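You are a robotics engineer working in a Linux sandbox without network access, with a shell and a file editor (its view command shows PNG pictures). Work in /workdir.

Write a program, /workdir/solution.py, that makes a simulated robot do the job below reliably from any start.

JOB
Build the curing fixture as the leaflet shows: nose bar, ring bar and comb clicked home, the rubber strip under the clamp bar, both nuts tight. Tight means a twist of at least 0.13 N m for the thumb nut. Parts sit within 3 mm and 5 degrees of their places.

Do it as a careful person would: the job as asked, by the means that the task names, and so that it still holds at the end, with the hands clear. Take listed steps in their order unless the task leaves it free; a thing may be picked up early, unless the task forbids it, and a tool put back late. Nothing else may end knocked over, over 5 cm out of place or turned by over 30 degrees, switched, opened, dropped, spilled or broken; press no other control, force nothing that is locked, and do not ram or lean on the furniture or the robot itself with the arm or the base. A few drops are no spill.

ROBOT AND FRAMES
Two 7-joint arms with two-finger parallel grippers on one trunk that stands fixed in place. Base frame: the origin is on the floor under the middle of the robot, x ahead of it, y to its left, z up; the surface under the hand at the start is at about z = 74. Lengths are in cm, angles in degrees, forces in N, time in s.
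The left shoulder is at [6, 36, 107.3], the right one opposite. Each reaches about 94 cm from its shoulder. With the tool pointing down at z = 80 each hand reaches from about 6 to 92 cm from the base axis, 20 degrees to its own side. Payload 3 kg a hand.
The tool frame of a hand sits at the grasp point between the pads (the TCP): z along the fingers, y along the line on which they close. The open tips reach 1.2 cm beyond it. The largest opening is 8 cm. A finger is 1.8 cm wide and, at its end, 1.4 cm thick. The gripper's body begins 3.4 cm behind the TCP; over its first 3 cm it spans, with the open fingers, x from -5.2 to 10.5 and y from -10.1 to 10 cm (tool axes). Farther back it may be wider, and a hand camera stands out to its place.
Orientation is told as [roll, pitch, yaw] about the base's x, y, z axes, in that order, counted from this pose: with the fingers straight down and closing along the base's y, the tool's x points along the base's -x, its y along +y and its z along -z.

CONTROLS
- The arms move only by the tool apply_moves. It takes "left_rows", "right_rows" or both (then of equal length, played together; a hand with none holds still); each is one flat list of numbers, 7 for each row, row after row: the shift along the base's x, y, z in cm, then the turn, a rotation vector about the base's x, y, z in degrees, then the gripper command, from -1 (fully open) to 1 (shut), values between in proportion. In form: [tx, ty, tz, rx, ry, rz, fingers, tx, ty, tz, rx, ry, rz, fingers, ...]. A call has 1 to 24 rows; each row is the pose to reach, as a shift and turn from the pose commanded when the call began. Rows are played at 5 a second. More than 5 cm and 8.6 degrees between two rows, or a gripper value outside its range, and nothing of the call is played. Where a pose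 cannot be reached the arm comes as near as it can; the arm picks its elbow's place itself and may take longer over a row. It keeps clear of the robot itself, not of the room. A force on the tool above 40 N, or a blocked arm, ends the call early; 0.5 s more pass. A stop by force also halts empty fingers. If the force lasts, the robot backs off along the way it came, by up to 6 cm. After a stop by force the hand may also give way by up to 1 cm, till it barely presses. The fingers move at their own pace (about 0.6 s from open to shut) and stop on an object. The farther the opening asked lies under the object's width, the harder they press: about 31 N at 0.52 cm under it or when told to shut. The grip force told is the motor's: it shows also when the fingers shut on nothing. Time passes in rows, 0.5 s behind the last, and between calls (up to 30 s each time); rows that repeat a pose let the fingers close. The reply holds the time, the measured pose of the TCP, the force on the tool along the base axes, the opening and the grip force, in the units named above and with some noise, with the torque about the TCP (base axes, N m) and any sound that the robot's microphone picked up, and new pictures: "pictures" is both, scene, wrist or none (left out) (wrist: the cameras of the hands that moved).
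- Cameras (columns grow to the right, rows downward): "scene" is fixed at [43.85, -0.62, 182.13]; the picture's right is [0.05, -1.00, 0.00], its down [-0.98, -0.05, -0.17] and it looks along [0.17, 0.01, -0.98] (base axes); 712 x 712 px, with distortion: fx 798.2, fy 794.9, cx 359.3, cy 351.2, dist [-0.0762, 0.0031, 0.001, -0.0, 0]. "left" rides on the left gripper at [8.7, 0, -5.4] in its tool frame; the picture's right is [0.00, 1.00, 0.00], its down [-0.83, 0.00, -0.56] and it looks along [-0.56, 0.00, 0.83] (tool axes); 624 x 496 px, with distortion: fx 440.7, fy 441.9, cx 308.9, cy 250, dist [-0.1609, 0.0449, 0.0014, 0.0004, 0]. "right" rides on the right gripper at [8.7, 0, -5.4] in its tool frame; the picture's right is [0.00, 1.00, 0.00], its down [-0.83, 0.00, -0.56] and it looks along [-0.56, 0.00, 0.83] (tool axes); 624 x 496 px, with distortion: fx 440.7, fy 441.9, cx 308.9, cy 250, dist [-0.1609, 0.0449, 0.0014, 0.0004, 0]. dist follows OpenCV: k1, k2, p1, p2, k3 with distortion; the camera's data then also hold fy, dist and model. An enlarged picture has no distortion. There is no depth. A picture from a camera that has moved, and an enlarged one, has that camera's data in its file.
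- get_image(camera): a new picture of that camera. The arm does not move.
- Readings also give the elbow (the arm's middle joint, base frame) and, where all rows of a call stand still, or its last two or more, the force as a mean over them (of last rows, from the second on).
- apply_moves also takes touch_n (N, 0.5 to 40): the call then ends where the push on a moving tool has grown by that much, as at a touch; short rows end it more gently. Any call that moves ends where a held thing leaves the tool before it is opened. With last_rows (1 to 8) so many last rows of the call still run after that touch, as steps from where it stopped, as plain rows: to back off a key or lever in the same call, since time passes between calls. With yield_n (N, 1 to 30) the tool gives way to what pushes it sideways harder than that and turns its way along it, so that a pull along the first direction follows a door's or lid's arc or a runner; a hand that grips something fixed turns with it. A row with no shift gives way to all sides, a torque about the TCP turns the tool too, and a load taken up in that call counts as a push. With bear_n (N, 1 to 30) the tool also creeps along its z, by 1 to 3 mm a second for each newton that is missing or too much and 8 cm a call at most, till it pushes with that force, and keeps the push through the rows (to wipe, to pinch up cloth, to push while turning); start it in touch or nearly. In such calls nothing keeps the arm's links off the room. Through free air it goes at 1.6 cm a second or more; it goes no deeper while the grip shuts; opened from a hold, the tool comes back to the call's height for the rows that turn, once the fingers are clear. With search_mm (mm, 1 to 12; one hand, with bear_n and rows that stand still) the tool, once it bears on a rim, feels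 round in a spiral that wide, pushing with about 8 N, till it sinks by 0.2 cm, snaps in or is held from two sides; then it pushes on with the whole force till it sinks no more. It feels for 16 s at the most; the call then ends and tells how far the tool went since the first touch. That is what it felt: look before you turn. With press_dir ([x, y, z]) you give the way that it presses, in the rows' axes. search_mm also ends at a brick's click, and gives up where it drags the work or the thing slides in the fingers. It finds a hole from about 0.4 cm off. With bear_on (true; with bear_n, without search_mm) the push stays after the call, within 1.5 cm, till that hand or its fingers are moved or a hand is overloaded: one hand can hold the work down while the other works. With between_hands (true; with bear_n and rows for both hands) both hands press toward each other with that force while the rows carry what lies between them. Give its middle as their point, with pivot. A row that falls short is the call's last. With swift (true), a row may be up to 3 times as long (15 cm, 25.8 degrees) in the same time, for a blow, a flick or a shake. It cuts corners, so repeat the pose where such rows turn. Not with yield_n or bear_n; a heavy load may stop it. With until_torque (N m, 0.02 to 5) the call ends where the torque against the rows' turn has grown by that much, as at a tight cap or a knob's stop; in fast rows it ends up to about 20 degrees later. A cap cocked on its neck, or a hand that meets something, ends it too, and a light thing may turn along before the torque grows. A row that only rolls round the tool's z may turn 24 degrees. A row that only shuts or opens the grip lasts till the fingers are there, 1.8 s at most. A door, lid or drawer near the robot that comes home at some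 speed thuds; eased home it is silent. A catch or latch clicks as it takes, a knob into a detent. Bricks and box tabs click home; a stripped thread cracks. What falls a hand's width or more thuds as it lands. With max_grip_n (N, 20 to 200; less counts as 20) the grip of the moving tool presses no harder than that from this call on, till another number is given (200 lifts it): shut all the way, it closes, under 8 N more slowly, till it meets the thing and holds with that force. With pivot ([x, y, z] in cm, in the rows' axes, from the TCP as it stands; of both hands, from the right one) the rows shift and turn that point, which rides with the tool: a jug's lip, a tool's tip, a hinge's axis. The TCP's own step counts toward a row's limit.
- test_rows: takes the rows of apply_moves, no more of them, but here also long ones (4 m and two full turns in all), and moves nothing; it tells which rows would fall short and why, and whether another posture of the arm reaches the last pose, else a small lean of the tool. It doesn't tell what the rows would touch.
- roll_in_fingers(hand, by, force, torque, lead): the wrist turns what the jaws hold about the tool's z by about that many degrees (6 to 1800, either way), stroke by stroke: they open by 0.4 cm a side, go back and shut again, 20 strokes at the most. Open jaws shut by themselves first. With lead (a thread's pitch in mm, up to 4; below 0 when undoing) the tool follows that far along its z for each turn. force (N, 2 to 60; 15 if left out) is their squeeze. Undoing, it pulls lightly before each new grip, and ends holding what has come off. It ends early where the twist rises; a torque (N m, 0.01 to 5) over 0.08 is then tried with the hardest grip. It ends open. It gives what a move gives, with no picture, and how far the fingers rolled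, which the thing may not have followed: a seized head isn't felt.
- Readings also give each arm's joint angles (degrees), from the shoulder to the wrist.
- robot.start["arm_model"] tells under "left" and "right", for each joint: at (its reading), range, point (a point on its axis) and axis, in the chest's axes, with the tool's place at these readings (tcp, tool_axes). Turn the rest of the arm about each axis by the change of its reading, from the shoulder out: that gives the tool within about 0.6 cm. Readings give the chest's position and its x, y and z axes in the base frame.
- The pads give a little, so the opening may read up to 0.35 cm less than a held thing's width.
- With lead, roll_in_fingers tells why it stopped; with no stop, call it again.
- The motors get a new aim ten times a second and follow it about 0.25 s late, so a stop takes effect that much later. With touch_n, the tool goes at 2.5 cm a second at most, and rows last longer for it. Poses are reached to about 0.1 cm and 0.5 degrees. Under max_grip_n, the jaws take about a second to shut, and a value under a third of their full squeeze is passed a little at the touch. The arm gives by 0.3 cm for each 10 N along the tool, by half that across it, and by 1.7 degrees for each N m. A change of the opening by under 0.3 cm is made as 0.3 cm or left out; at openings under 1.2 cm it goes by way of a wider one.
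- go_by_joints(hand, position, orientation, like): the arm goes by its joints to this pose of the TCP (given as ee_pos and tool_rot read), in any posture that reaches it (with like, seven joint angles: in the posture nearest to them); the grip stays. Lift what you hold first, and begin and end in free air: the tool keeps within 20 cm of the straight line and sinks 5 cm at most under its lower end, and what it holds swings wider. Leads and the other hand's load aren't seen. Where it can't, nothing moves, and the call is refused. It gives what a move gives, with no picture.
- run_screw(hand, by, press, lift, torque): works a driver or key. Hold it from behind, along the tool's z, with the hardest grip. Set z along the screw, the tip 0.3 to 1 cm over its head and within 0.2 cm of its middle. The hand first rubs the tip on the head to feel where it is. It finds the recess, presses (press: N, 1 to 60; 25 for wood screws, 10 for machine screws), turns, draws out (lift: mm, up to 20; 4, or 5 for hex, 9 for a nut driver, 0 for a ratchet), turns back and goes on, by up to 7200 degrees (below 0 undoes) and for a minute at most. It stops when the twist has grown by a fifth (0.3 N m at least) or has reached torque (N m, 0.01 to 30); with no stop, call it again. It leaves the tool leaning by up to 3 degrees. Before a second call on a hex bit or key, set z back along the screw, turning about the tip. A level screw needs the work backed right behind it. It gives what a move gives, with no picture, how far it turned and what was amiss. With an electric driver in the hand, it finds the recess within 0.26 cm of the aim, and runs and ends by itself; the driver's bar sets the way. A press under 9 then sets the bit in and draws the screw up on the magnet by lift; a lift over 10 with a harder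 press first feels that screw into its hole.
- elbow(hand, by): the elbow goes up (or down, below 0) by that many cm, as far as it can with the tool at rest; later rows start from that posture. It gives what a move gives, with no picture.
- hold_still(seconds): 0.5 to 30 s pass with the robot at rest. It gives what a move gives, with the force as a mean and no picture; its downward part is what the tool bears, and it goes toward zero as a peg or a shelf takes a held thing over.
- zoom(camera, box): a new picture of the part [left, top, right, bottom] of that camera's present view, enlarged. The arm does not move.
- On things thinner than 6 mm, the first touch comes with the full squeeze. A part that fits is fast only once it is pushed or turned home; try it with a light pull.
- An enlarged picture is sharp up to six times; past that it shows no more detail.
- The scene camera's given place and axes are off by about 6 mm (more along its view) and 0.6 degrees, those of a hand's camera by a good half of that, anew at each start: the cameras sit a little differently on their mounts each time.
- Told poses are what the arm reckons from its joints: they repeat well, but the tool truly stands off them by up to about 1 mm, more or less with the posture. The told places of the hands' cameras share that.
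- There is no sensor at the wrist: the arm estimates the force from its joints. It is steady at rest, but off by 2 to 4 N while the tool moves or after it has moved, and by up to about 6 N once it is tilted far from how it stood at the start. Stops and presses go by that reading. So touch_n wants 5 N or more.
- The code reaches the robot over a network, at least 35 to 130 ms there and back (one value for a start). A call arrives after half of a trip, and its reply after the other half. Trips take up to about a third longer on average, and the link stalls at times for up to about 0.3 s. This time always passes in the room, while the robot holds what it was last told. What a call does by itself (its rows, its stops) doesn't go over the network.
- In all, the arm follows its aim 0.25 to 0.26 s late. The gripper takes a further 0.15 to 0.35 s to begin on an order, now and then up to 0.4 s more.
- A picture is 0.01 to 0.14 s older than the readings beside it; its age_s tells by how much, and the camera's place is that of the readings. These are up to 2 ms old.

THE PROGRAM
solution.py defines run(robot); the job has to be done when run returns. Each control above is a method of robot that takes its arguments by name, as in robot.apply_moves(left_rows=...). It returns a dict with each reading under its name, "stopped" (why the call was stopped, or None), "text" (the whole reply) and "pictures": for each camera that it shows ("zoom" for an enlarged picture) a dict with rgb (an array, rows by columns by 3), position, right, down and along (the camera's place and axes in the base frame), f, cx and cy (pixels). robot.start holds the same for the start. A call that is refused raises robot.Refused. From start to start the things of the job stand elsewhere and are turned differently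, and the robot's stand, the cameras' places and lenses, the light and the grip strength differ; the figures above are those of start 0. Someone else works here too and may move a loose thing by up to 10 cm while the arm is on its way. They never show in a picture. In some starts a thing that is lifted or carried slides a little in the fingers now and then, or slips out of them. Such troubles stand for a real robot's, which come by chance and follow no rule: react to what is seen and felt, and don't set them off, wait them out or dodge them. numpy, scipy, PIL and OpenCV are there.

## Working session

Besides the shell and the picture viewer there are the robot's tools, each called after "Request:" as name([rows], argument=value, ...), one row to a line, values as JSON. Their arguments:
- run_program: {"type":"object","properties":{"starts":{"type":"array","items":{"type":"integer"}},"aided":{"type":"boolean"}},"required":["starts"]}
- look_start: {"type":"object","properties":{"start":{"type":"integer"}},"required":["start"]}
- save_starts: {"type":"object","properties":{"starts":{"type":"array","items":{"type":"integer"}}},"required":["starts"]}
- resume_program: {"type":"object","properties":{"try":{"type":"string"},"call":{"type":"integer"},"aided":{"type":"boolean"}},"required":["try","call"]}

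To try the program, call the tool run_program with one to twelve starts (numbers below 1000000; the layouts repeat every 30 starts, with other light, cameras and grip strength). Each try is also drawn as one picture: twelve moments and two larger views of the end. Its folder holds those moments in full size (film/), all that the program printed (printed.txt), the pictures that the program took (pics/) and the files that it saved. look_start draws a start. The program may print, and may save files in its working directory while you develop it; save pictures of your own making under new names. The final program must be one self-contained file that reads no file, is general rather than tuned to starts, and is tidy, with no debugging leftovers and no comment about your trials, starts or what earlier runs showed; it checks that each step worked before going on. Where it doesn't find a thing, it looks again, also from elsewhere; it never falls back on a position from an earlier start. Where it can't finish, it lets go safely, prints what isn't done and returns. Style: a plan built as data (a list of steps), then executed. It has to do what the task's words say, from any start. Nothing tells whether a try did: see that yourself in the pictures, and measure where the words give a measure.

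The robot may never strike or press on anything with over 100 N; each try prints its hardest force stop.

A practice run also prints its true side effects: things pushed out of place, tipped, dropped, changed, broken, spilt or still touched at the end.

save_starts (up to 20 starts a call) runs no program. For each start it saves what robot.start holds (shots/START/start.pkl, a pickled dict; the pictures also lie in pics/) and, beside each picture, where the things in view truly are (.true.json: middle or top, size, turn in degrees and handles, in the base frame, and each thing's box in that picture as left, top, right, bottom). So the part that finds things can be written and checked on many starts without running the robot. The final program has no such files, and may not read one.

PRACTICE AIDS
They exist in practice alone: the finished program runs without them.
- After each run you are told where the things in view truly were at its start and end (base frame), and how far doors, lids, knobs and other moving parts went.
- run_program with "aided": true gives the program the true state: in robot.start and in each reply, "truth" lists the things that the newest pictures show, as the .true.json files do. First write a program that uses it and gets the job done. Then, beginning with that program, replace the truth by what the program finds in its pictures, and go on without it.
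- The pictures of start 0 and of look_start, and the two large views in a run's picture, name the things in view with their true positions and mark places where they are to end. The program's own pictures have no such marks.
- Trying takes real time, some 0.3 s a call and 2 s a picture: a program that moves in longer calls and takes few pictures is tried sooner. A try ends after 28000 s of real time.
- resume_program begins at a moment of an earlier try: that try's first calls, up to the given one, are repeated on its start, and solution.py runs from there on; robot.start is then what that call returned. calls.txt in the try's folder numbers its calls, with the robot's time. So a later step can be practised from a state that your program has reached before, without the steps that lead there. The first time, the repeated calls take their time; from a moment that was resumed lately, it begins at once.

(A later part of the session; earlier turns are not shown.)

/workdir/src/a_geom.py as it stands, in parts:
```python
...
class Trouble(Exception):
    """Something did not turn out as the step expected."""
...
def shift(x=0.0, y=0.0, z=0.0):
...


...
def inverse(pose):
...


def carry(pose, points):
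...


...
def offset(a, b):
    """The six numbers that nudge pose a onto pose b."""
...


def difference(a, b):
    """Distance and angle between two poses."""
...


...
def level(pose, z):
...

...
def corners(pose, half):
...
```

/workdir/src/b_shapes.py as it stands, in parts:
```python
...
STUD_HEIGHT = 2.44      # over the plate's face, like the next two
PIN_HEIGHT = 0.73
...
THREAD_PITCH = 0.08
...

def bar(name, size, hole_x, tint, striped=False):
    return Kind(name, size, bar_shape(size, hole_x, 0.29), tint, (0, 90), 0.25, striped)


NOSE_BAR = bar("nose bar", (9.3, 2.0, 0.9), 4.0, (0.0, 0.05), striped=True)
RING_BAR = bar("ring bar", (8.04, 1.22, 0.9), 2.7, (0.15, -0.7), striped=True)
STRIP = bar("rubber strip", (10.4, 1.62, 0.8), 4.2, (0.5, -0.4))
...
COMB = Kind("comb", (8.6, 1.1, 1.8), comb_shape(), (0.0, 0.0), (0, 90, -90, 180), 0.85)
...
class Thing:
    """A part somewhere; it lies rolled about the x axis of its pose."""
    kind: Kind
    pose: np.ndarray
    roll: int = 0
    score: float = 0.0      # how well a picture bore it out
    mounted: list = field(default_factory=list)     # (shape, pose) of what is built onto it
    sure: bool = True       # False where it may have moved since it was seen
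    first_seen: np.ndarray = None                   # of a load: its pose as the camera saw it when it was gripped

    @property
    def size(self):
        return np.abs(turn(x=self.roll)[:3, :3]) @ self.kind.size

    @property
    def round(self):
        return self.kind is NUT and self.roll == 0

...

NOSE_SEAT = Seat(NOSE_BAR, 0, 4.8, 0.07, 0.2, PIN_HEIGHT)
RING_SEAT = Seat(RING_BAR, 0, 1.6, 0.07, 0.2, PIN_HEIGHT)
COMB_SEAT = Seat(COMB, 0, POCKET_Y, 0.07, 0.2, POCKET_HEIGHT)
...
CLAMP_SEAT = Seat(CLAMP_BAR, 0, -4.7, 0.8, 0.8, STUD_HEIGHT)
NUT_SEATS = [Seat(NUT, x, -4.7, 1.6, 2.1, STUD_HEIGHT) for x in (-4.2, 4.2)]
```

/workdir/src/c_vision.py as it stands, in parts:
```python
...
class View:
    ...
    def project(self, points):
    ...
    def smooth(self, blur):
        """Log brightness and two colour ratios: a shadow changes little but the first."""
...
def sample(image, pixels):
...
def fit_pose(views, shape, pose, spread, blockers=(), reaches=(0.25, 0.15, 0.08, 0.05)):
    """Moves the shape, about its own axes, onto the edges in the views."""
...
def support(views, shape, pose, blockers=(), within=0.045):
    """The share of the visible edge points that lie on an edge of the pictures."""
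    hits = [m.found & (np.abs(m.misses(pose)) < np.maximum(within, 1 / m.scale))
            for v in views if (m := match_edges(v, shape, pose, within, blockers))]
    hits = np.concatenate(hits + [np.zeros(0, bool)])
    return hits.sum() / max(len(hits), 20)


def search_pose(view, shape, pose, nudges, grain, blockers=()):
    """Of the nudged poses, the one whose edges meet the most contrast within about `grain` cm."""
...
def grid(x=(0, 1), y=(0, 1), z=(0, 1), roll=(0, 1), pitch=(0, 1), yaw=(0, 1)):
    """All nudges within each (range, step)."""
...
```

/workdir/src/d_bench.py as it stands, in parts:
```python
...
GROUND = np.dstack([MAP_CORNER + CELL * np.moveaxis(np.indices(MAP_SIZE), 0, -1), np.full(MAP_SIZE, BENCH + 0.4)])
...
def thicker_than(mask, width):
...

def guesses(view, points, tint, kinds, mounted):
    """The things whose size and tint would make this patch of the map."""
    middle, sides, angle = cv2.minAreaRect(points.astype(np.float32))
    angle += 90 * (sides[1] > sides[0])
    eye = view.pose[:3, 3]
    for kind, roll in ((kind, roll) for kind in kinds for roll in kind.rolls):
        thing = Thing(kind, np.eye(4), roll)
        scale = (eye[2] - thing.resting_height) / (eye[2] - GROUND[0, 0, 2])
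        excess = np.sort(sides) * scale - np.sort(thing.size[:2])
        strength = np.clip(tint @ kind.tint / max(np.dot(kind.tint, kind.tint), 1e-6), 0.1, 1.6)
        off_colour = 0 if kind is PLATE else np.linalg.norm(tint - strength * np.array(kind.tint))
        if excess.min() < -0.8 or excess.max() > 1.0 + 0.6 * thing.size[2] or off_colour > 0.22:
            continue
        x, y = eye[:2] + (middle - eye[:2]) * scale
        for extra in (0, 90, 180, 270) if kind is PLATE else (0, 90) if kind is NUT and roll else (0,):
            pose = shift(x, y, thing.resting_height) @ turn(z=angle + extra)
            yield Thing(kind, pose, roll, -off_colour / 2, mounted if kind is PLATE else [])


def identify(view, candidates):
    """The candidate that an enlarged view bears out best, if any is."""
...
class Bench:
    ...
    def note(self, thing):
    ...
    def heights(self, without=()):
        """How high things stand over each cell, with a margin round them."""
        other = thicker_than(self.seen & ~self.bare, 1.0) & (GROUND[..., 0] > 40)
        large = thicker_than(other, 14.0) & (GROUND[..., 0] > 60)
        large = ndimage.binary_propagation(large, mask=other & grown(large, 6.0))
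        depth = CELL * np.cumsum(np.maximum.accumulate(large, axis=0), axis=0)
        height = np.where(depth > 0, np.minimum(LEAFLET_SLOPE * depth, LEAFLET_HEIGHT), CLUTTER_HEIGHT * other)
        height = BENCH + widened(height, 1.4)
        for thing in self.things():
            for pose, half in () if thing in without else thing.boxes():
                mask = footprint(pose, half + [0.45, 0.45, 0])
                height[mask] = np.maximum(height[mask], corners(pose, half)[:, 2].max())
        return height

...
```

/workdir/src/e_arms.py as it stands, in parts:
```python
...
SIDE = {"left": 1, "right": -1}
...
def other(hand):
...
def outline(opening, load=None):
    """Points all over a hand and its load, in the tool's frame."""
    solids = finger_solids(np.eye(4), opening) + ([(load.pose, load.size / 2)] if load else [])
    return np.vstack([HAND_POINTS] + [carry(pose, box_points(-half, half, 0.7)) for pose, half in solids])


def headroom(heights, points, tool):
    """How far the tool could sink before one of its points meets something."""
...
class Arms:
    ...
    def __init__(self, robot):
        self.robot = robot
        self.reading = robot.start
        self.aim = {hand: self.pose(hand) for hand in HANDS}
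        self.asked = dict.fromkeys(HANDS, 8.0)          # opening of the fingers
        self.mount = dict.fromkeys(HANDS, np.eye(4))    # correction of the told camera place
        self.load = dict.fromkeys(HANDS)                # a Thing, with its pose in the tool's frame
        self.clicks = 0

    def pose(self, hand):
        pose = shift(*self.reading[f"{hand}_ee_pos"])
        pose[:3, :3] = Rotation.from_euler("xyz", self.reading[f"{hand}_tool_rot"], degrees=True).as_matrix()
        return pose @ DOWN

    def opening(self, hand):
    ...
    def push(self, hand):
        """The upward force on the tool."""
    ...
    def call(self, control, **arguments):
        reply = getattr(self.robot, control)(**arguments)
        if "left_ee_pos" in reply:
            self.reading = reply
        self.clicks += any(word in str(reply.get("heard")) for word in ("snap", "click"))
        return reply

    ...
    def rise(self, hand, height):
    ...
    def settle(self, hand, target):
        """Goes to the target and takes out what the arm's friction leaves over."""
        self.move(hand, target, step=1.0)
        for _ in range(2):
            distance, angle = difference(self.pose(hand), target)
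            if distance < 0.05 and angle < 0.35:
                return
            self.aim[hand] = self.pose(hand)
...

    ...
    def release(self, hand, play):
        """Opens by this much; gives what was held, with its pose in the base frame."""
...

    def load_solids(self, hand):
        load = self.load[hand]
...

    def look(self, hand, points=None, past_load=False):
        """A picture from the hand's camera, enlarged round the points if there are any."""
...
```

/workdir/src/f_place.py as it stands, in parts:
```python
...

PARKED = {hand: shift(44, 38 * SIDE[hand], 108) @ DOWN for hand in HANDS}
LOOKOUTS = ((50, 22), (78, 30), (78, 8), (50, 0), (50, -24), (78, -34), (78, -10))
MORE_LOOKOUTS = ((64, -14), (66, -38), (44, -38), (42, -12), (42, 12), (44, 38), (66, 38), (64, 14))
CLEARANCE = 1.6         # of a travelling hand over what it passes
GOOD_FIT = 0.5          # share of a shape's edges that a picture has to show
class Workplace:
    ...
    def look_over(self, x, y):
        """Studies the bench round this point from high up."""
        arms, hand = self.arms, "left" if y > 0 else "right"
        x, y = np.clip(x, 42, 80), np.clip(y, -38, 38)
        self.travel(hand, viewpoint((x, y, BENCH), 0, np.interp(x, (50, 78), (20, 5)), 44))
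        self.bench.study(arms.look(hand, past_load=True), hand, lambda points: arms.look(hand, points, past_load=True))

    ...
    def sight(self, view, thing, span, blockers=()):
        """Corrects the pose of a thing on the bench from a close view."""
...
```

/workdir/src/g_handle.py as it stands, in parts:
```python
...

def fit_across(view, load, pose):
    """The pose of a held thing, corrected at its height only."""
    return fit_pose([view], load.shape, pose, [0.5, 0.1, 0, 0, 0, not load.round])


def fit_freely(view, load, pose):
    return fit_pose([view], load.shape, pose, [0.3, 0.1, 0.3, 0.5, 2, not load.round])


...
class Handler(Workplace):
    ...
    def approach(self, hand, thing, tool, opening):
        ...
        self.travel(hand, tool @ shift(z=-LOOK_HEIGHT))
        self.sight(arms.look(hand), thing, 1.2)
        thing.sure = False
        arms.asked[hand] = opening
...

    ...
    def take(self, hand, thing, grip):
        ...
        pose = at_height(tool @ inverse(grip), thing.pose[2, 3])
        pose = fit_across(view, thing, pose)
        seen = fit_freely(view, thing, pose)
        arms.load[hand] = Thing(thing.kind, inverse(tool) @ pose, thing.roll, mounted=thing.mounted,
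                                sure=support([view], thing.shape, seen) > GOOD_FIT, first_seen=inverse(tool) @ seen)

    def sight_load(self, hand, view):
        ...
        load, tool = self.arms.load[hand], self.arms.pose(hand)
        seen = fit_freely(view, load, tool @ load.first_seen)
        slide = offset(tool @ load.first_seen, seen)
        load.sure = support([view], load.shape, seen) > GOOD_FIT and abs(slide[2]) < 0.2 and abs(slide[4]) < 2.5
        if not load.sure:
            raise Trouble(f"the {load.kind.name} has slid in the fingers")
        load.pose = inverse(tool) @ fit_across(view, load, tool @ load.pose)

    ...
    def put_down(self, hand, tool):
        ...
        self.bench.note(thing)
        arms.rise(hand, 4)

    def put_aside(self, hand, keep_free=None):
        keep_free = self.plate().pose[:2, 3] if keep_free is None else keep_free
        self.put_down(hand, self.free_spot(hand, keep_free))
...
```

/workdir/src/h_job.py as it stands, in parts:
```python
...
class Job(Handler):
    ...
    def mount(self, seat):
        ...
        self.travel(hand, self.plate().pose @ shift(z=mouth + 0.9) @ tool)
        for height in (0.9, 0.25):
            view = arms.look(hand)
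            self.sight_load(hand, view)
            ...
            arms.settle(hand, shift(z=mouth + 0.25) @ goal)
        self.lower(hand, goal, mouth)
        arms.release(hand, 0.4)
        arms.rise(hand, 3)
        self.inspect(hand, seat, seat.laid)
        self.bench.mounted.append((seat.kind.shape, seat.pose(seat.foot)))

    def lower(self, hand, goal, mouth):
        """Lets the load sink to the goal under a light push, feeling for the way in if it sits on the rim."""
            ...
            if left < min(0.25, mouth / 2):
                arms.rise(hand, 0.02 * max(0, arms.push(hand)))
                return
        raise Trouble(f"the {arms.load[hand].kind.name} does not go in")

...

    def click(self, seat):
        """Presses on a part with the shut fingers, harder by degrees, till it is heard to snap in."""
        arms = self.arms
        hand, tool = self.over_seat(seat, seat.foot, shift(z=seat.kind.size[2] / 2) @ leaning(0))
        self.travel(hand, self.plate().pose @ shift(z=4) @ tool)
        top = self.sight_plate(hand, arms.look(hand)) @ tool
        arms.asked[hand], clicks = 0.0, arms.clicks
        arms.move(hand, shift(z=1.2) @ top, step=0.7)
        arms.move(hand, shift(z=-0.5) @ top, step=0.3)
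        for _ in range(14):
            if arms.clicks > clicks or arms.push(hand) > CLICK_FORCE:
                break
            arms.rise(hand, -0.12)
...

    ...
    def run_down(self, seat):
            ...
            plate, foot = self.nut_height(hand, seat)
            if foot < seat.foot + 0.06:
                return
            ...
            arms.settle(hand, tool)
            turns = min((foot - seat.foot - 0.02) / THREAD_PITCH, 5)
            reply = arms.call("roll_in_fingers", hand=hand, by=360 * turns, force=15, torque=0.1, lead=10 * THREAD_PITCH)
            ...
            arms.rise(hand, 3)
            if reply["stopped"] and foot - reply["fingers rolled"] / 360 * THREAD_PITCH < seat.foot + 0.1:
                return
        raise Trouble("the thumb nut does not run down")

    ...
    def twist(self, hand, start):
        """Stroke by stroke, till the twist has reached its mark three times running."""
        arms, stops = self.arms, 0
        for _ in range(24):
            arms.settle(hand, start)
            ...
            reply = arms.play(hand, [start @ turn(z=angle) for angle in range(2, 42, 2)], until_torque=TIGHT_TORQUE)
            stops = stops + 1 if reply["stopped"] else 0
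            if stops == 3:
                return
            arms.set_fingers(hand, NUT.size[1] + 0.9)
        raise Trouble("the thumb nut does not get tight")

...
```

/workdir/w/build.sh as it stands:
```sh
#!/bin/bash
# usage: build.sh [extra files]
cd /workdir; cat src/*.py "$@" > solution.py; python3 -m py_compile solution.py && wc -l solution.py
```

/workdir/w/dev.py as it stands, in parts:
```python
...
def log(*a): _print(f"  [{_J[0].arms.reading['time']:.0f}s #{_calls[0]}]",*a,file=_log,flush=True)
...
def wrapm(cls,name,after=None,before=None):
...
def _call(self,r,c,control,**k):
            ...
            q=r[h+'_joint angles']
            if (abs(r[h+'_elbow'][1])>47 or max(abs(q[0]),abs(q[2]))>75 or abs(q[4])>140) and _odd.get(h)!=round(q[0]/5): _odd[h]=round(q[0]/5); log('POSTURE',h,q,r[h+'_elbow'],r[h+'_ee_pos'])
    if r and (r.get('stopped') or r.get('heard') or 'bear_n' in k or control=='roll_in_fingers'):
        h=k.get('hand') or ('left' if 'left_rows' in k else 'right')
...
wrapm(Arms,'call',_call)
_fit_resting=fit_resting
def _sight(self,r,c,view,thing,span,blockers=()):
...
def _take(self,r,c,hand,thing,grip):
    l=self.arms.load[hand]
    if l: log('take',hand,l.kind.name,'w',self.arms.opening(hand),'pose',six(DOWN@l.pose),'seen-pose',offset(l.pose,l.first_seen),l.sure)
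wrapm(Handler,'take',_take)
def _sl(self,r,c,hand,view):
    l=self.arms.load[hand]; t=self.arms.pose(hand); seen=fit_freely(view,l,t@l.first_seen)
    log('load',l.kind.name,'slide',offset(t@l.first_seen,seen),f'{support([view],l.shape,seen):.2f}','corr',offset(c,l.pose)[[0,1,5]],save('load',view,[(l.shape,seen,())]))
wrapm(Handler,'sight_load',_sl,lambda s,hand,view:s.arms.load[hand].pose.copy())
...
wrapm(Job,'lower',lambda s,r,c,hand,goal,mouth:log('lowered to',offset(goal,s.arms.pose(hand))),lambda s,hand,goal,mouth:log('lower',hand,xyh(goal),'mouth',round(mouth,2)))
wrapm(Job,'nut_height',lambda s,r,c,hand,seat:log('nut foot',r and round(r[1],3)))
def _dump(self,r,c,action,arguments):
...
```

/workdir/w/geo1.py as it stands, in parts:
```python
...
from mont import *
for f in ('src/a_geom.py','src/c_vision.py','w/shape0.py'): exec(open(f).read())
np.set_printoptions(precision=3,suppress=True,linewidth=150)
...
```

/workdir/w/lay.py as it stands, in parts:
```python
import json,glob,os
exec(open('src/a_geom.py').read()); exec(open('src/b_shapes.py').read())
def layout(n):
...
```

View /workdir/w/a.png

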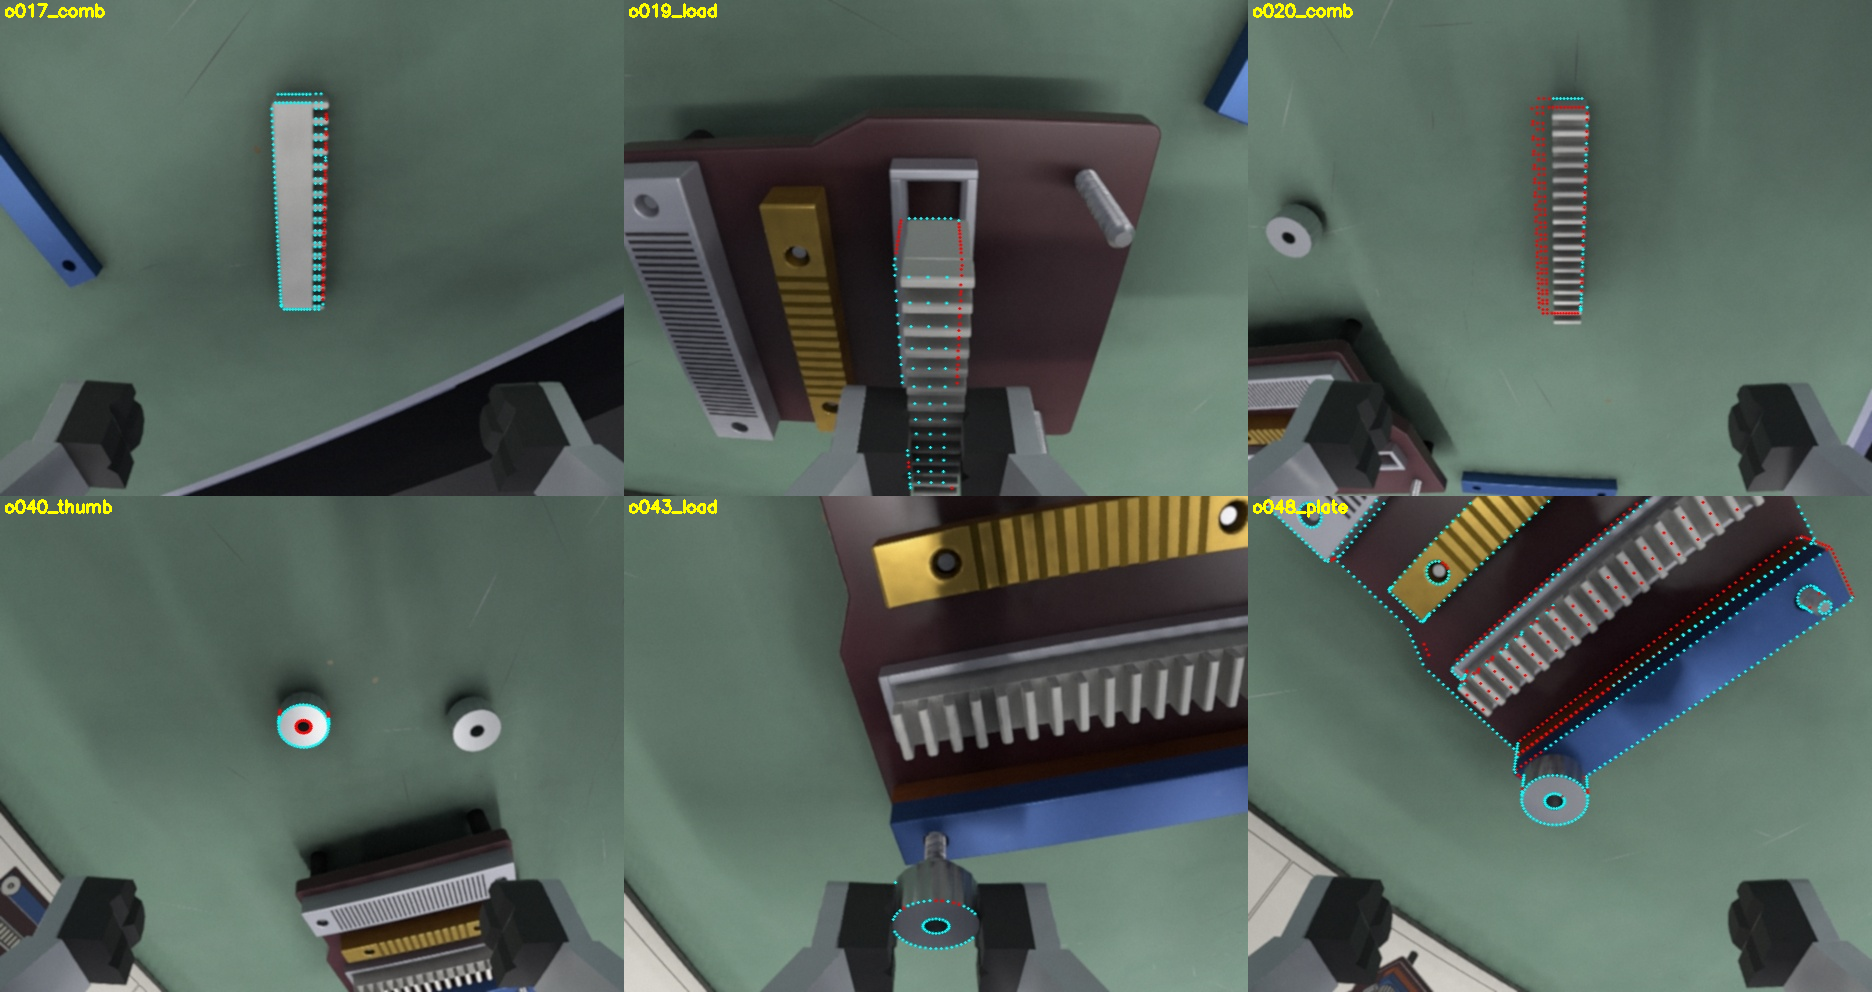

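```bash
cd /workdir && python3 - <<'E'
def edit(p,*pairs):
    s=open(p).read()
    for a,b in pairs:
        assert a in s,(p,a)
        s=s.replace(a,b)
    open(p,'w').write(s)
edit('src/b_shapes.py',
 ('def bar(name, size, hole_x, tint, striped=False):','def bar(name, size, hole_x, tint, grip_height=0.25, striped=False):'),
 ('(0, 90), 0.25, striped)','(0, 90), grip_height, striped)'),
 ('(0.15, -0.7), striped=True)','(0.15, -0.7), 0.5, striped=True)'),
 ('''    first_seen: np.ndarray = None                   # of a load: its pose as the camera saw it when it was gripped
''','''    in_view: tuple = ()     # of a load: its pose in the camera's frame, and how the camera saw it when it was gripped
'''),
 ('''take it

    def pose''','''take it
    drop: float = 0.0   # it is let go this much higher, where the fingers have room to open

    def pose'''),
 ('0.07, 0.2, PIN_HEIGHT)\nCOMB','0.07, 0.2, PIN_HEIGHT, drop=0.33)\nCOMB'),
 ('1.6, 2.1, STUD_HEIGHT) for x in (-4.2, 4.2)]','1.66, 2.12, STUD_HEIGHT) for x in (-4.2, 4.2)]\nCLICK_SEATS = [NOSE_SEAT, RING_SEAT, COMB_SEAT]'),
 ('size / 2)]\n\n\n\n@data','size / 2)]\n\n\n@data'),
)
edit('src/c_vision.py',('np.maximum(within, 1 / m.scale))','np.maximum(within, 1.4 / m.scale))'))
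edit('src/d_bench.py',
 ('large = thicker_than(other, 14.0) & (GROUND[..., 0] > 60)','large = thicker_than(other, 7.5) & (GROUND[..., 0] > 68)'),
 ('def guesses(view','''def stripe_contrast(view, size, pose):
    """How much the brightness ripples along the middle of a bar's upper face."""
    along = np.arange(-2.0, 2.0, 0.02)
    points = carry(pose, np.c_[along, 0 * along, 0 * along + size[2] / 2])
    brightness = sample(view.smooth(1), view.project(points))[:, 0]
    return np.median(np.abs(brightness - ndimage.uniform_filter1d(brightness, 25)))


def guesses(view'''),
)
edit('src/e_arms.py',
 ('self.clicks = 0','self.latched = 0                                # clicks heard, less catches heard to let go'),
 ('''        self.clicks += any(word in str(reply.get("heard")) for word in ("snap", "click"))
''','''        heard = str(reply.get("heard"))
        self.latched = max(0, self.latched + heard.count("snap") - heard.count("pop"))
'''),
 ('''    def load_solids''','''    def free_hand(self, point):
        """The hand to look at a point with: the nearer one, unless it is full and the other will do."""
        hand = "left" if point[1] > 0 else "right"
        return other(hand) if self.load[hand] and abs(point[1]) < 16 and point[0] < 66 else hand

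    def load_solids'''),
)
edit('src/f_place.py',
 ('shift(44, 38 * SIDE[hand], 108)','shift(58, 37 * SIDE[hand], 104)'),
 ('((64, -14), (66, -38), (44, -38), (42, -12), (42, 12), (44, 38), (66, 38), (64, 14))','((64, -14), (66, -36), (52, -36), (48, -12), (48, 12), (52, 38), (66, 38), (64, 14))'),
 ('''        arms, hand = self.arms, "left" if y > 0 else "right"
        x, y = np.clip(x, 42, 80), np.clip(y, -38, 38)
''','''        x, y = np.clip(x, 48, 80), np.clip(y, -36, 38)
        arms, hand = self.arms, self.arms.free_hand((x, y))
'''),
)
edit('src/g_handle.py',
 ('''    return fit_pose([view], load.shape, pose, [0.5, 0.1, 0, 0, 0, not load.round])''','''    return fit_pose([view], load.shape, pose, [0.5, 0.1, 0, 0, 0, not load.round], reaches=reaches)'''),
 ('def fit_across(view, load, pose):','def fit_across(view, load, pose, reaches):'),
 ('''    return fit_pose([view], load.shape, pose, [0.3, 0.1, 0.3, 0.5, 2, not load.round])''','''    return fit_pose([view], load.shape, pose, [0.3, 0.03, 0.3, 0.5, 2, 0.3 * (not load.round)], reaches=(0.08, 0.05, 0.05))'''),
 ('''        self.sight(arms.look(hand), thing, 1.2)
''','''        view = arms.look(hand, corners(thing.pose, thing.size / 2 + 1.6))
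        self.sight(view, thing, 1.2)
        if thing.kind is COMB:
            rivals = [Thing(COMB, thing.pose, roll) for roll in COMB.rolls if roll != thing.roll]
            rival = identify(view, [Thing(COMB, level(r.pose, r.resting_height), r.roll) for r in rivals])
            if rival and rival.score > thing.score:
                self.bench.note(rival)
                raise Trouble("the comb lies otherwise than it seemed from afar")
'''),
 ('''        pose = fit_across(view, thing, pose)
        seen = fit_freely(view, thing, pose)
        arms.load[hand] = Thing(thing.kind, inverse(tool) @ pose, thing.roll, mounted=thing.mounted,
                                sure=support([view], thing.shape, seen) > GOOD_FIT, first_seen=inverse(tool) @ seen)
''','''        pose = fit_across(view, thing, pose, (0.25, 0.15, 0.08, 0.05))
        seen = fit_freely(view, thing, pose)
        load = arms.load[hand] = Thing(thing.kind, inverse(tool) @ pose, thing.roll, mounted=thing.mounted)
        load.sure = support([view], thing.shape, seen) > GOOD_FIT
        load.in_view = inverse(view.pose) @ pose, inverse(view.pose) @ seen
        if load.kind.striped and load.roll % 180 == 0:
            load.roll = 0 if stripe_contrast(view, load.size, seen) > 0.02 else 180
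'''),
 ('''        seen = fit_freely(view, load, tool @ load.first_seen)
        slide = offset(tool @ load.first_seen, seen)
        load.sure = support([view], load.shape, seen) > GOOD_FIT and abs(slide[2]) < 0.2 and abs(slide[4]) < 2.5
''','''        pose, first_seen = (view.pose @ pose for pose in load.in_view)
        seen = fit_freely(view, load, search_pose(view, load.shape, first_seen, grid(x=(1.5, 0.04)), 0.03))
        slide = offset(first_seen, seen)
        load.sure = support([view], load.shape, seen) > GOOD_FIT and np.all(np.abs(slide[::2]) < (0.15, 0.2, 2.5))
'''),
 ('fit_across(view, load, tool @ load.pose)','fit_across(view, load, pose, (0.08, 0.05))'),
)
edit('src/h_job.py',
 ('''        for height in (0.9, 0.25):
            view = arms.look(hand)''','''        for _ in range(2):
            view = arms.look(hand)'''),
 ('''        self.lower(hand, goal, mouth)
        arms.release(hand, 0.4)
''','''        self.lower(hand, goal, mouth)
        arms.rise(hand, 0.025 * max(0, arms.push(hand)) + seat.drop)
        arms.release(hand, 0.38)
'''),
 ('''                arms.rise(hand, 0.02 * max(0, arms.push(hand)))
                return
''','''                return
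'''),
 ('''    def click(self, seat):
        """Presses on a part with the shut fingers, harder by degrees, till it is heard to snap in."""
''','''    def click(self, seat):
        """Presses this part home, and the earlier ones again where a catch was heard to let go."""
        due = CLICK_SEATS[:CLICK_SEATS.index(seat) + 1]
        for each in due[min(self.arms.latched, len(due) - 1):] + due:
            if self.arms.latched < len(due):
                self.press(each)
        if self.arms.latched < len(due):
            raise Trouble(f"the {seat.kind.name} has not clicked")

    def press(self, seat):
        """Presses on a part with the shut fingers, harder by degrees, till it is heard to snap in."""
'''),
 ('arms.asked[hand], clicks = 0.0, arms.clicks','arms.asked[hand], latched = 0.0, arms.latched'),
 ('if arms.clicks > clicks or','if arms.latched > latched or'),
 ('''        arms.rise(hand, 4)
        if arms.clicks == clicks:
            raise Trouble(f"the {seat.kind.name} has not clicked")
''','''        arms.rise(hand, 4)
'''),
 ('if foot < seat.foot + 0.06:','if foot < seat.foot + 0.04:'),
 ('turns = min((foot - seat.foot - 0.02) / THREAD_PITCH, 5)','turns = min((foot - seat.foot) / THREAD_PITCH, 5)'),
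 ('''            if reply["stopped"] and foot - reply["fingers rolled"] / 360 * THREAD_PITCH < seat.foot + 0.1:
''','''            if foot - reply["fingers rolled"] / 360 * THREAD_PITCH < seat.foot + (0.1 if reply["stopped"] else 0.02):
'''),
 ('''        arms, stops = self.arms, 0
        for _ in range(24):''','''        arms, stops = self.arms, []
        for _ in range(24):'''),
 ('''            stops = stops + 1 if reply["stopped"] else 0
            if stops == 3:
                return
''','''            if difference(start, arms.pose(hand))[1] > 4:       # a stop before that comes from the grip itself
                stops.append(bool(reply["stopped"]))
                if stops[-1] and sum(stops[-4:]) >= 3:
                    return
'''),
 ('till the twist has reached its mark three times running','till the twist has reached its mark in three strokes of four'),
)
edit('w/dev.py',
 ("'seen-pose',offset(l.pose,l.first_seen),l.sure)","'seen-pose',offset(*l.in_view),l.sure,'roll',l.roll,'stripes',_sc[0])"),
 ("l=self.arms.load[hand]; t=self.arms.pose(hand); seen=fit_freely(view,l,t@l.first_seen)","l=self.arms.load[hand]; fs=view.pose@l.in_view[1]; seen=fit_freely(view,l,search_pose(view,l.shape,fs,grid(x=(1.5,.04)),.03))"),
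 ("offset(t@l.first_seen,seen)","offset(fs,seen)"),
 ("_fit_resting=fit_resting","""_sc=[None]; _stripe=stripe_contrast; _ff=fit_freely
def fit_freely(view,load,pose):
    r=_ff(view,load,pose); _sc[0]=round(float(_stripe(view,load.size,r)),3); return r"""),
 ("abs(r[h+'_elbow'][1])>47","abs(r[h+'_elbow'][1])>42"),
 ("wrapm(Job,'nut_height'","wrapm(Arms,'play',lambda s,r,c,hand,poses,**k:'until_torque' in k and log('stroke',round(difference(poses[0],s.pose(hand))[1]+2,1),bool(r and r['stopped']),s.opening(hand)))\nwrapm(Job,'nut_height'"),
 ("if r and (r.get('stopped') or","if r and 'until_torque' not in k and (r.get('stopped') or"),
)
E
w/build.sh w/dev.py
```

```text
1644 solution.py
```

Request:
run_program(starts=[3,0,20,11,28,8])

```text
start 3: the program ran to its end; ended at 868 s after 573 calls; force stops 1, the hardest at 40 N; side effects: none; picture: runs/022_start3/film.png
truly, at the start (base frame, cm): fixture plate middle [65.6, -0.8, 76.6], turned 103.0 degrees; rubber strip middle [43.9, 7.8, 74.4], turned 62.0 degrees; clamp bar middle [63.3, 16.4, 74.4], turned 81.0 degrees; slotted nose bar middle [55.1, -29.3, 74.4], turned -75.0 degrees; brass ring bar middle [50.6, -2.3, 74.4], turned 13.0 degrees; cord comb middle [41.9, -10.0, 74.5], turned 134.0 degrees; thumb nut middle [56.0, -15.6, 74.7], turned 85.0 degrees; thumb nut middle [59.5, -10.4, 74.7], turned 15.0 degrees; leaflet middle [89.1, -9.5, 87.3], turned -101.0 degrees; blue connector middle [64.0, 38.0, 77.2], turned -90.0 degrees; beige connector middle [64.0, 41.2, 77.2], turned -90.0 degrees; blue connector middle [64.0, 44.4, 77.2], turned -90.0 degrees; teal connector middle [64.0, 47.6, 77.2], turned -90.0 degrees; connector rack middle [64.0, 46.0, 74.8], turned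 -90.0 degrees
truly, at the end (base frame, cm): fixture plate middle [51.7, 1.3, 76.6], turned 179.0 degrees; rubber strip middle [46.4, 6.6, 74.4], turned 63.0 degrees; clamp bar middle [63.3, 16.4, 74.4], turned 81.0 degrees; slotted nose bar middle [51.5, -3.5, 77.2], turned 179.0 degrees; brass ring bar middle [51.6, -0.3, 77.2], turned -1.0 degrees; cord comb middle [51.7, 2.7, 77.7], turned 179.0 degrees; thumb nut middle [56.0, -15.6, 74.7], turned 85.0 degrees; thumb nut middle [59.5, -10.4, 74.7], turned 15.0 degrees; blue connector middle [64.0, 38.0, 77.2], turned -90.0 degrees; connector rack middle [64.0, 46.0, 74.8], turned -90.0 degrees
[434s #304]   the rubber strip is nowhere to be seen
[492s #342]   the rubber strip is nowhere to be seen
[554s #380]   the rubber strip is nowhere to be seen
[617s #418]   the rubber strip is nowhere to be seen
[679s #456]   the rubber strip is nowhere to be seen
[740s #495]   the rubber strip is nowhere to be seen
[806s #533]   the rubber strip is nowhere to be seen
[865s #572]   the rubber strip is nowhere to be seen
[868s #573] Stopped: the rubber strip is nowhere to be seen. Not done: lay the rubber strip over the studs; lay the clamp bar on the strip; set the first nut on its stud; run the first nut down; set the second nut on its stud; run the second nut down; tighten the first nut; tighten the second nut; try the first nut again; take the hands clear

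start 0: the program ran to its end; ended at 829 s after 500 calls; force stops 0; side effects: none; picture: runs/022_start0/film.png
truly, at the start (base frame, cm): fixture plate middle [59.3, -13.7, 76.6], turned 55.0 degrees; rubber strip middle [64.2, 25.1, 74.4], turned 156.0 degrees; clamp bar middle [79.9, 23.3, 74.4], turned 138.0 degrees; slotted nose bar middle [86.0, -29.1, 74.4], turned 24.0 degrees; brass ring bar middle [57.2, 10.6, 74.4], turned 30.0 degrees; cord comb middle [68.6, 7.0, 74.5], turned -160.0 degrees; thumb nut middle [77.1, -1.9, 74.7], turned 120.0 degrees; thumb nut middle [68.2, -0.2, 74.7], turned 86.0 degrees; blue connector middle [74.0, 43.0, 77.2], turned -90.0 degrees; beige connector middle [74.0, 46.2, 77.2], turned -90.0 degrees; blue connector middle [74.0, 49.4, 77.2], turned -90.0 degrees; teal connector middle [74.0, 52.6, 77.2], turned -90.0 degrees; connector rack middle [74.0, 51.0, 74.8], turned -90.0 degrees; beige connector middle [74.0, 55.8, 77.2], turned -90.0 degrees; teal connector middle [74.0, 59.0, 77.2], turned -90.0 degrees
truly, at the end (base frame, cm): fixture plate middle [50.6, -4.1, 76.6], turned 0.0 degrees; rubber strip middle [64.2, 25.1, 74.4], turned 156.0 degrees; clamp bar middle [79.9, 23.3, 74.4], turned 138.0 degrees; slotted nose bar middle [50.7, 0.7, 77.2], turned 0.0 degrees; brass ring bar middle [50.6, -2.5, 77.2], turned 180.0 degrees; cord comb middle [41.0, 15.7, 74.9], turned 90.0 degrees; thumb nut middle [77.1, -1.9, 74.7], turned 120.0 degrees; thumb nut middle [68.2, -0.2, 74.7], turned 86.0 degrees; blue connector middle [74.0, 43.0, 77.2], turned -90.0 degrees; beige connector middle [74.0, 46.2, 77.2], turned -90.0 degrees; blue connector middle [74.0, 49.4, 77.2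], turned -90.0 degrees; teal connector middle [74.0, 52.6, 77.2], turned -90.0 degrees; connector rack middle [74.0, 51.0, 74.8], turned -90.0 degrees; holder knob middle [83.5, 55.0, 75.4], turned -90.0 degrees
[147s #90]   the nose bar slipped out of the right hand
[302s #195]   the left hand shut to 0.0 cm on a part of 1.8 cm
[401s #253]   the comb slipped out of the right hand
[497s #307]   the comb is nowhere to be seen
[562s #345]   the comb is nowhere to be seen
[628s #384]   the comb is nowhere to be seen
[696s #422]   the comb is nowhere to be seen
[761s #460]   the comb is nowhere to be seen
[826s #499]   the comb is nowhere to be seen
[829s #500] Stopped: the comb is nowhere to be seen. Not done: stand the comb in its pocket; click the comb home; lay the rubber strip over the studs; lay the clamp bar on the strip; set the first nut on its stud; run the first nut down; set the second nut on its stud; run the second nut down; tighten the first nut; tighten the second nut; try the first nut again; take the hands clear

start 20: the program ran to its end; ended at 761 s after 504 calls; force stops 0; side effects: none; picture: runs/022_start20/film.png
truly, at the start (base frame, cm): fixture plate middle [63.1, -3.1, 76.6], turned -70.0 degrees; rubber strip middle [68.2, -19.6, 74.4], turned 45.0 degrees; clamp bar middle [72.5, 14.3, 74.4], turned 54.0 degrees; slotted nose bar middle [78.9, -18.6, 74.4], turned -134.0 degrees; brass ring bar middle [50.8, 0.1, 74.4], turned -102.0 degrees; cord comb middle [80.7, -5.8, 74.5], turned 59.0 degrees; thumb nut middle [74.5, 0.6, 74.7], turned -154.0 degrees; thumb nut middle [80.4, 4.3, 74.7], turned -85.0 degrees; blue connector middle [74.0, 38.0, 77.2], turned -90.0 degrees; beige connector middle [74.0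, 41.2, 77.2], turned -90.0 degrees; blue connector middle [74.0, 44.4, 77.2], turned -90.0 degrees; teal connector middle [74.0, 47.6, 77.2], turned -90.0 degrees; connector rack middle [74.0, 46.0, 74.8], turned -90.0 degrees; beige connector middle [74.0, 50.8, 77.2], turned -90.0 degrees; teal connector middle [74.0, 54.0, 77.2], turned -90.0 degrees; leaflet middle [95.8, 6.3, 87.3], turned -91.0 degrees
truly, at the end (base frame, cm): fixture plate middle [49.2, -0.1, 76.6], turned 179.0 degrees; rubber strip middle [68.2, -19.6, 74.4], turned 45.0 degrees; clamp bar middle [72.5, 14.3, 74.4], turned 54.0 degrees; slotted nose bar middle [49.1, -4.9, 77.2], turned 179.0 degrees; brass ring bar middle [49.2, -1.7, 77.2], turned 179.0 degrees; cord comb middle [87.3, -8.2, 74.5], turned 92.0 degrees; thumb nut middle [74.5, 0.6, 74.7], turned -154.0 degrees; thumb nut middle [80.4, 4.3, 74.7], turned -85.0 degrees; blue connector middle [74.0, 38.0, 77.2], turned -90.0 degrees; beige connector middle [74.0, 41.2, 77.2], turned -90.0 degrees; blue connector middle [74.0, 44.4, 77.2], turned -90.0 degrees; teal connector middle [74.0, 47.6, 77.2], turned -90.0 degrees; beige connector middle [74.0, 50.8, 77.2], turned -90.0 degrees; connector rack middle [74.0, 46.0, 74.8], turned -90.0 degrees; teal connector middle [74.0, 54.0, 77.2], turned -90.0 degrees; holder knob middle [83.5, 50.0, 75.4], turned -90.0 degrees
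[147s #91]   the nose bar has slid in the fingers
[357s #240]   the comb is nowhere to be seen
[413s #278]   the comb is nowhere to be seen
[466s #316]   the comb is nowhere to be seen
[524s #353]   the comb is nowhere to be seen
[581s #391]   the comb is nowhere to be seen
[638s #429]   the comb is nowhere to be seen
[698s #466]   the comb is nowhere to be seen
[758s #503]   the comb is nowhere to be seen
[761s #504] Stopped: the comb is nowhere to be seen. Not done: stand the comb in its pocket; click the comb home; lay the rubber strip over the studs; lay the clamp bar on the strip; set the first nut on its stud; run the first nut down; set the second nut on its stud; run the second nut down; tighten the first nut; tighten the second nut; try the first nut again; take the hands clear

start 11: the program ran to its end; ended at 516 s after 339 calls; force stops 0; side effects: none; picture: runs/022_start11/film.png
truly, at the start (base frame, cm): fixture plate middle [49.2, -18.4, 76.6], turned -99.0 degrees; rubber strip middle [61.7, 4.6, 74.4], turned -3.0 degrees; clamp bar middle [63.4, -9.2, 74.4], turned 62.0 degrees; slotted nose bar middle [68.7, -36.3, 74.4], turned -124.0 degrees; brass ring bar middle [54.6, 10.9, 74.4], turned 137.0 degrees; cord comb middle [50.4, -44.0, 74.5], turned 53.0 degrees; thumb nut middle [62.8, -19.8, 74.7], turned -175.0 degrees; thumb nut middle [73.8, -20.7, 74.7], turned 62.0 degrees; blue connector middle [64.0, 28.0, 77.2], turned -90.0 degrees; beige connector middle [64.0, 31.2, 77.2], turned -90.0 degrees; blue connector middle [64.0, 34.4, 77.2], turned -90.0 degrees; teal connector middle [64.0, 37.6, 77.2], turned -90.0 degrees; connector rack middle [64.0, 36.0, 74.8], turned -90.0 degrees; beige connector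 middle [64.0, 40.8, 77.2], turned -90.0 degrees; teal connector middle [64.0, 44.0, 77.2], turned -90.0 degrees; holder knob middle [73.5, 40.0, 75.4], turned -90.0 degrees
truly, at the end (base frame, cm): fixture plate middle [44.6, -1.0, 76.6], turned 177.0 degrees; rubber strip middle [44.9, 3.7, 77.1], turned -3.0 degrees; clamp bar middle [44.9, 3.7, 77.9], turned 177.0 degrees; slotted nose bar middle [44.4, -5.8, 77.2], turned 177.0 degrees; brass ring bar middle [44.6, -2.6, 77.2], turned 177.0 degrees; cord comb middle [44.7, 0.4, 77.7], turned 177.0 degrees; thumb nut middle [62.8, -19.8, 74.7], turned -175.0 degrees; thumb nut middle [49.1, 3.5, 79.3], turned 109.0 degrees; blue connector middle [64.0, 34.4, 77.2], turned -90.0 degrees; beige connector middle [64.0, 31.2, 77.2], turned -90.0 degrees; blue connector middle [64.0, 28.0, 77.2], turned -90.0 degrees; connector rack middle [64.0, 36.0, 74.8], turned -90.0 degrees; leaflet middle [91.3, 56.0, 87.3], turned -90.0 degrees
[223s #154]   the comb is not where it was
[497s #308]   row 1 steps farther than a row can; nothing moved
[499s #311]   row 1 steps farther than a row can; nothing moved
[500s #313]   row 1 steps farther than a row can; nothing moved
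[501s #315]   row 1 steps farther than a row can; nothing moved
[502s #317]   row 1 steps farther than a row can; nothing moved
[504s #319]   row 1 steps farther than a row can; nothing moved
[505s #321]   row 1 steps farther than a row can; nothing moved
[506s #323]   row 1 steps farther than a row can; nothing moved
[507s #325]   row 1 steps farther than a row can; nothing moved
[508s #327]   row 1 steps farther than a row can; nothing moved
[510s #329]   row 1 steps farther than a row can; nothing moved
[511s #331]   row 1 steps farther than a row can; nothing moved
[512s #333]   row 1 steps farther than a row can; nothing moved
[513s #335]   row 1 steps farther than a row can; nothing moved
[514s #337]   row 1 steps farther than a row can; nothing moved
[515s #339]   row 1 steps farther than a row can; nothing moved
[515s #339] Stopped: row 1 steps farther than a row can; nothing moved. Not done: run the first nut down; set the second nut on its stud; run the second nut down; tighten the first nut; tighten the second nut; try the first nut again; take the hands clear

start 28: the program ran to its end; ended at 158 s after 78 calls; force stops 0; side effects: none; picture: runs/022_start28/film.png
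truly, at the start (base frame, cm): fixture plate middle [56.9, -0.4, 76.6], turned 105.0 degrees; rubber strip middle [44.9, 17.7, 74.4], turned -94.0 degrees; clamp bar middle [71.6, 12.8, 74.4], turned 57.0 degrees; slotted nose bar middle [45.1, -11.9, 74.4], turned 158.0 degrees; brass ring bar middle [72.4, 4.6, 74.4], turned 179.0 degrees; cord comb middle [48.3, -22.8, 74.5], turned 85.0 degrees; thumb nut middle [72.5, -10.3, 74.7], turned 157.0 degrees; thumb nut middle [60.7, -15.3, 74.7], turned -11.0 degrees; leaflet middle [89.4, -13.3, 87.3], turned -90.0 degrees; blue connector middle [64.0, 38.0, 77.2], turned -90.0 degrees; beige connector middle [64.0, 41.2, 77.2], turned -90.0 degrees; blue connector middle [64.0, 44.4, 77.2], turned -90.0 degrees; teal connector middle [64.0, 47.6, 77.2], turned -90.0 degrees; connector rack middle [64.0, 46.0, 74.8], turned -90.0 degrees; beige connector middle [64.0, 50.8, 77.2], turned -90.0 degrees; teal connector middle [64.0, 54.0, 77.2], turned -90.0 degrees
truly, at the end (base frame, cm): fixture plate middle [56.9, -0.4, 76.6], turned 105.0 degrees; rubber strip middle [44.9, 17.7, 74.4], turned -94.0 degrees; clamp bar middle [71.6, 12.8, 74.4], turned 57.0 degrees; slotted nose bar middle [45.1, -11.9, 74.4], turned 158.0 degrees; brass ring bar middle [72.4, 4.6, 74.4], turned 179.0 degrees; cord comb middle [48.3, -22.8, 74.5], turned 85.0 degrees; thumb nut middle [72.5, -10.3, 74.7], turned 157.0 degrees; thumb nut middle [60.7, -15.3, 74.7], turned -11.0 degrees; blue connector middle [64.0, 38.0, 77.2], turned -90.0 degrees; beige connector middle [64.0, 41.2, 77.2], turned -90.0 degrees; blue connector middle [64.0, 44.4, 77.2], turned -90.0 degrees; teal connector middle [64.0, 47.6, 77.2], turned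 -90.0 degrees; beige connector middle [64.0, 50.8, 77.2], turned -90.0 degrees; connector rack middle [64.0, 46.0, 74.8], turned -90.0 degrees; teal connector middle [64.0, 54.0, 77.2], turned -90.0 degrees; holder knob middle [73.5, 50.0, 75.4], turned -90.0 degrees
[38s #28]   the plate is not where it was
[54s #35]   the plate is not where it was
[70s #42]   the plate is not where it was
[87s #49]   the plate is not where it was
[103s #56]   the plate is not where it was
[120s #63]   the plate is not where it was
[137s #70]   the plate is not where it was
[154s #77]   the plate is not where it was
[158s #78] Stopped: the plate is not where it was. Not done: stand the plate where both hands reach it; check the left camera against the plate; check the right camera against the plate; lay the nose bar on its pins; click the nose bar home; lay the ring bar on its pins; click the ring bar home; stand the comb in its pocket; click the comb home; lay the rubber strip over the studs; lay the clamp bar on the strip; set the first nut on its stud; run the first nut down; set the second nut on its stud; run the second nut down; tighten the first nut; tighten the second nut; try the first nut again; take the hands clear

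start 8: the program ran to its end; ended at 572 s after 380 calls; force stops 0; side effects: none; picture: runs/022_start8/film.png
truly, at the start (base frame, cm): fixture plate middle [58.8, -1.9, 76.6], turned 156.0 degrees; rubber strip middle [59.9, 17.7, 74.4], turned -51.0 degrees; clamp bar middle [81.8, 5.4, 74.4], turned 79.0 degrees; slotted nose bar middle [75.0, -4.2, 74.4], turned 167.0 degrees; brass ring bar middle [76.9, 20.6, 74.4], turned -23.0 degrees; cord comb middle [76.7, -16.7, 74.5], turned 3.0 degrees; thumb nut middle [75.7, 5.0, 74.7], turned -9.0 degrees; thumb nut middle [70.2, 11.6, 74.7], turned -52.0 degrees; blue connector middle [74.0, 43.0, 77.2], turned -90.0 degrees; beige connector middle [74.0, 46.2, 77.2], turned -90.0 degrees; blue connector middle [74.0, 49.4, 77.2], turned -90.0 degrees; teal connector middle [74.0, 52.6, 77.2], turned -90.0 degrees; connector rack middle [74.0, 51.0, 74.8], turned -90.0 degrees; beige connector middle [74.0, 55.8, 77.2], turned -90.0 degrees
truly, at the end (base frame, cm): fixture plate middle [49.6, 0.1, 76.6], turned -179.0 degrees; rubber strip middle [59.9, 17.7, 74.4], turned -51.0 degrees; clamp bar middle [81.8, 5.4, 74.4], turned 79.0 degrees; slotted nose bar middle [49.7, -4.7, 77.2], turned -179.0 degrees; brass ring bar middle [49.7, -1.5, 77.3], turned 1.0 degrees; cord comb middle [76.7, -16.7, 74.5], turned 3.0 degrees; thumb nut middle [75.7, 5.0, 74.7], turned -9.0 degrees; thumb nut middle [70.2, 11.6, 74.7], turned -52.0 degrees; blue connector middle [74.0, 43.0, 77.2], turned -90.0 degrees; beige connector middle [74.0, 46.2, 77.2], turned -90.0 degrees; connector rack middle [74.0, 51.0, 74.8], turned -90.0 degrees; holder knob middle [83.5, 55.0, 75.4], turned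 -90.0 degrees
[160s #109]   the ring bar slipped out of the left hand
[219s #149]   the ring bar is nowhere to be seen
[275s #187]   the ring bar is nowhere to be seen
[332s #227]   the ring bar is nowhere to be seen
[388s #265]   the ring bar is nowhere to be seen
[444s #303]   the ring bar is nowhere to be seen
[507s #341]   the ring bar is nowhere to be seen
[568s #379]   the ring bar is nowhere to be seen
[572s #380] Stopped: the ring bar is nowhere to be seen. Not done: lay the ring bar on its pins; click the ring bar home; stand the comb in its pocket; click the comb home; lay the rubber strip over the studs; lay the clamp bar on the strip; set the first nut on its stud; run the first nut down; set the second nut on its stud; run the second nut down; tighten the first nut; tighten the second nut; try the first nut again; take the hands clear
```

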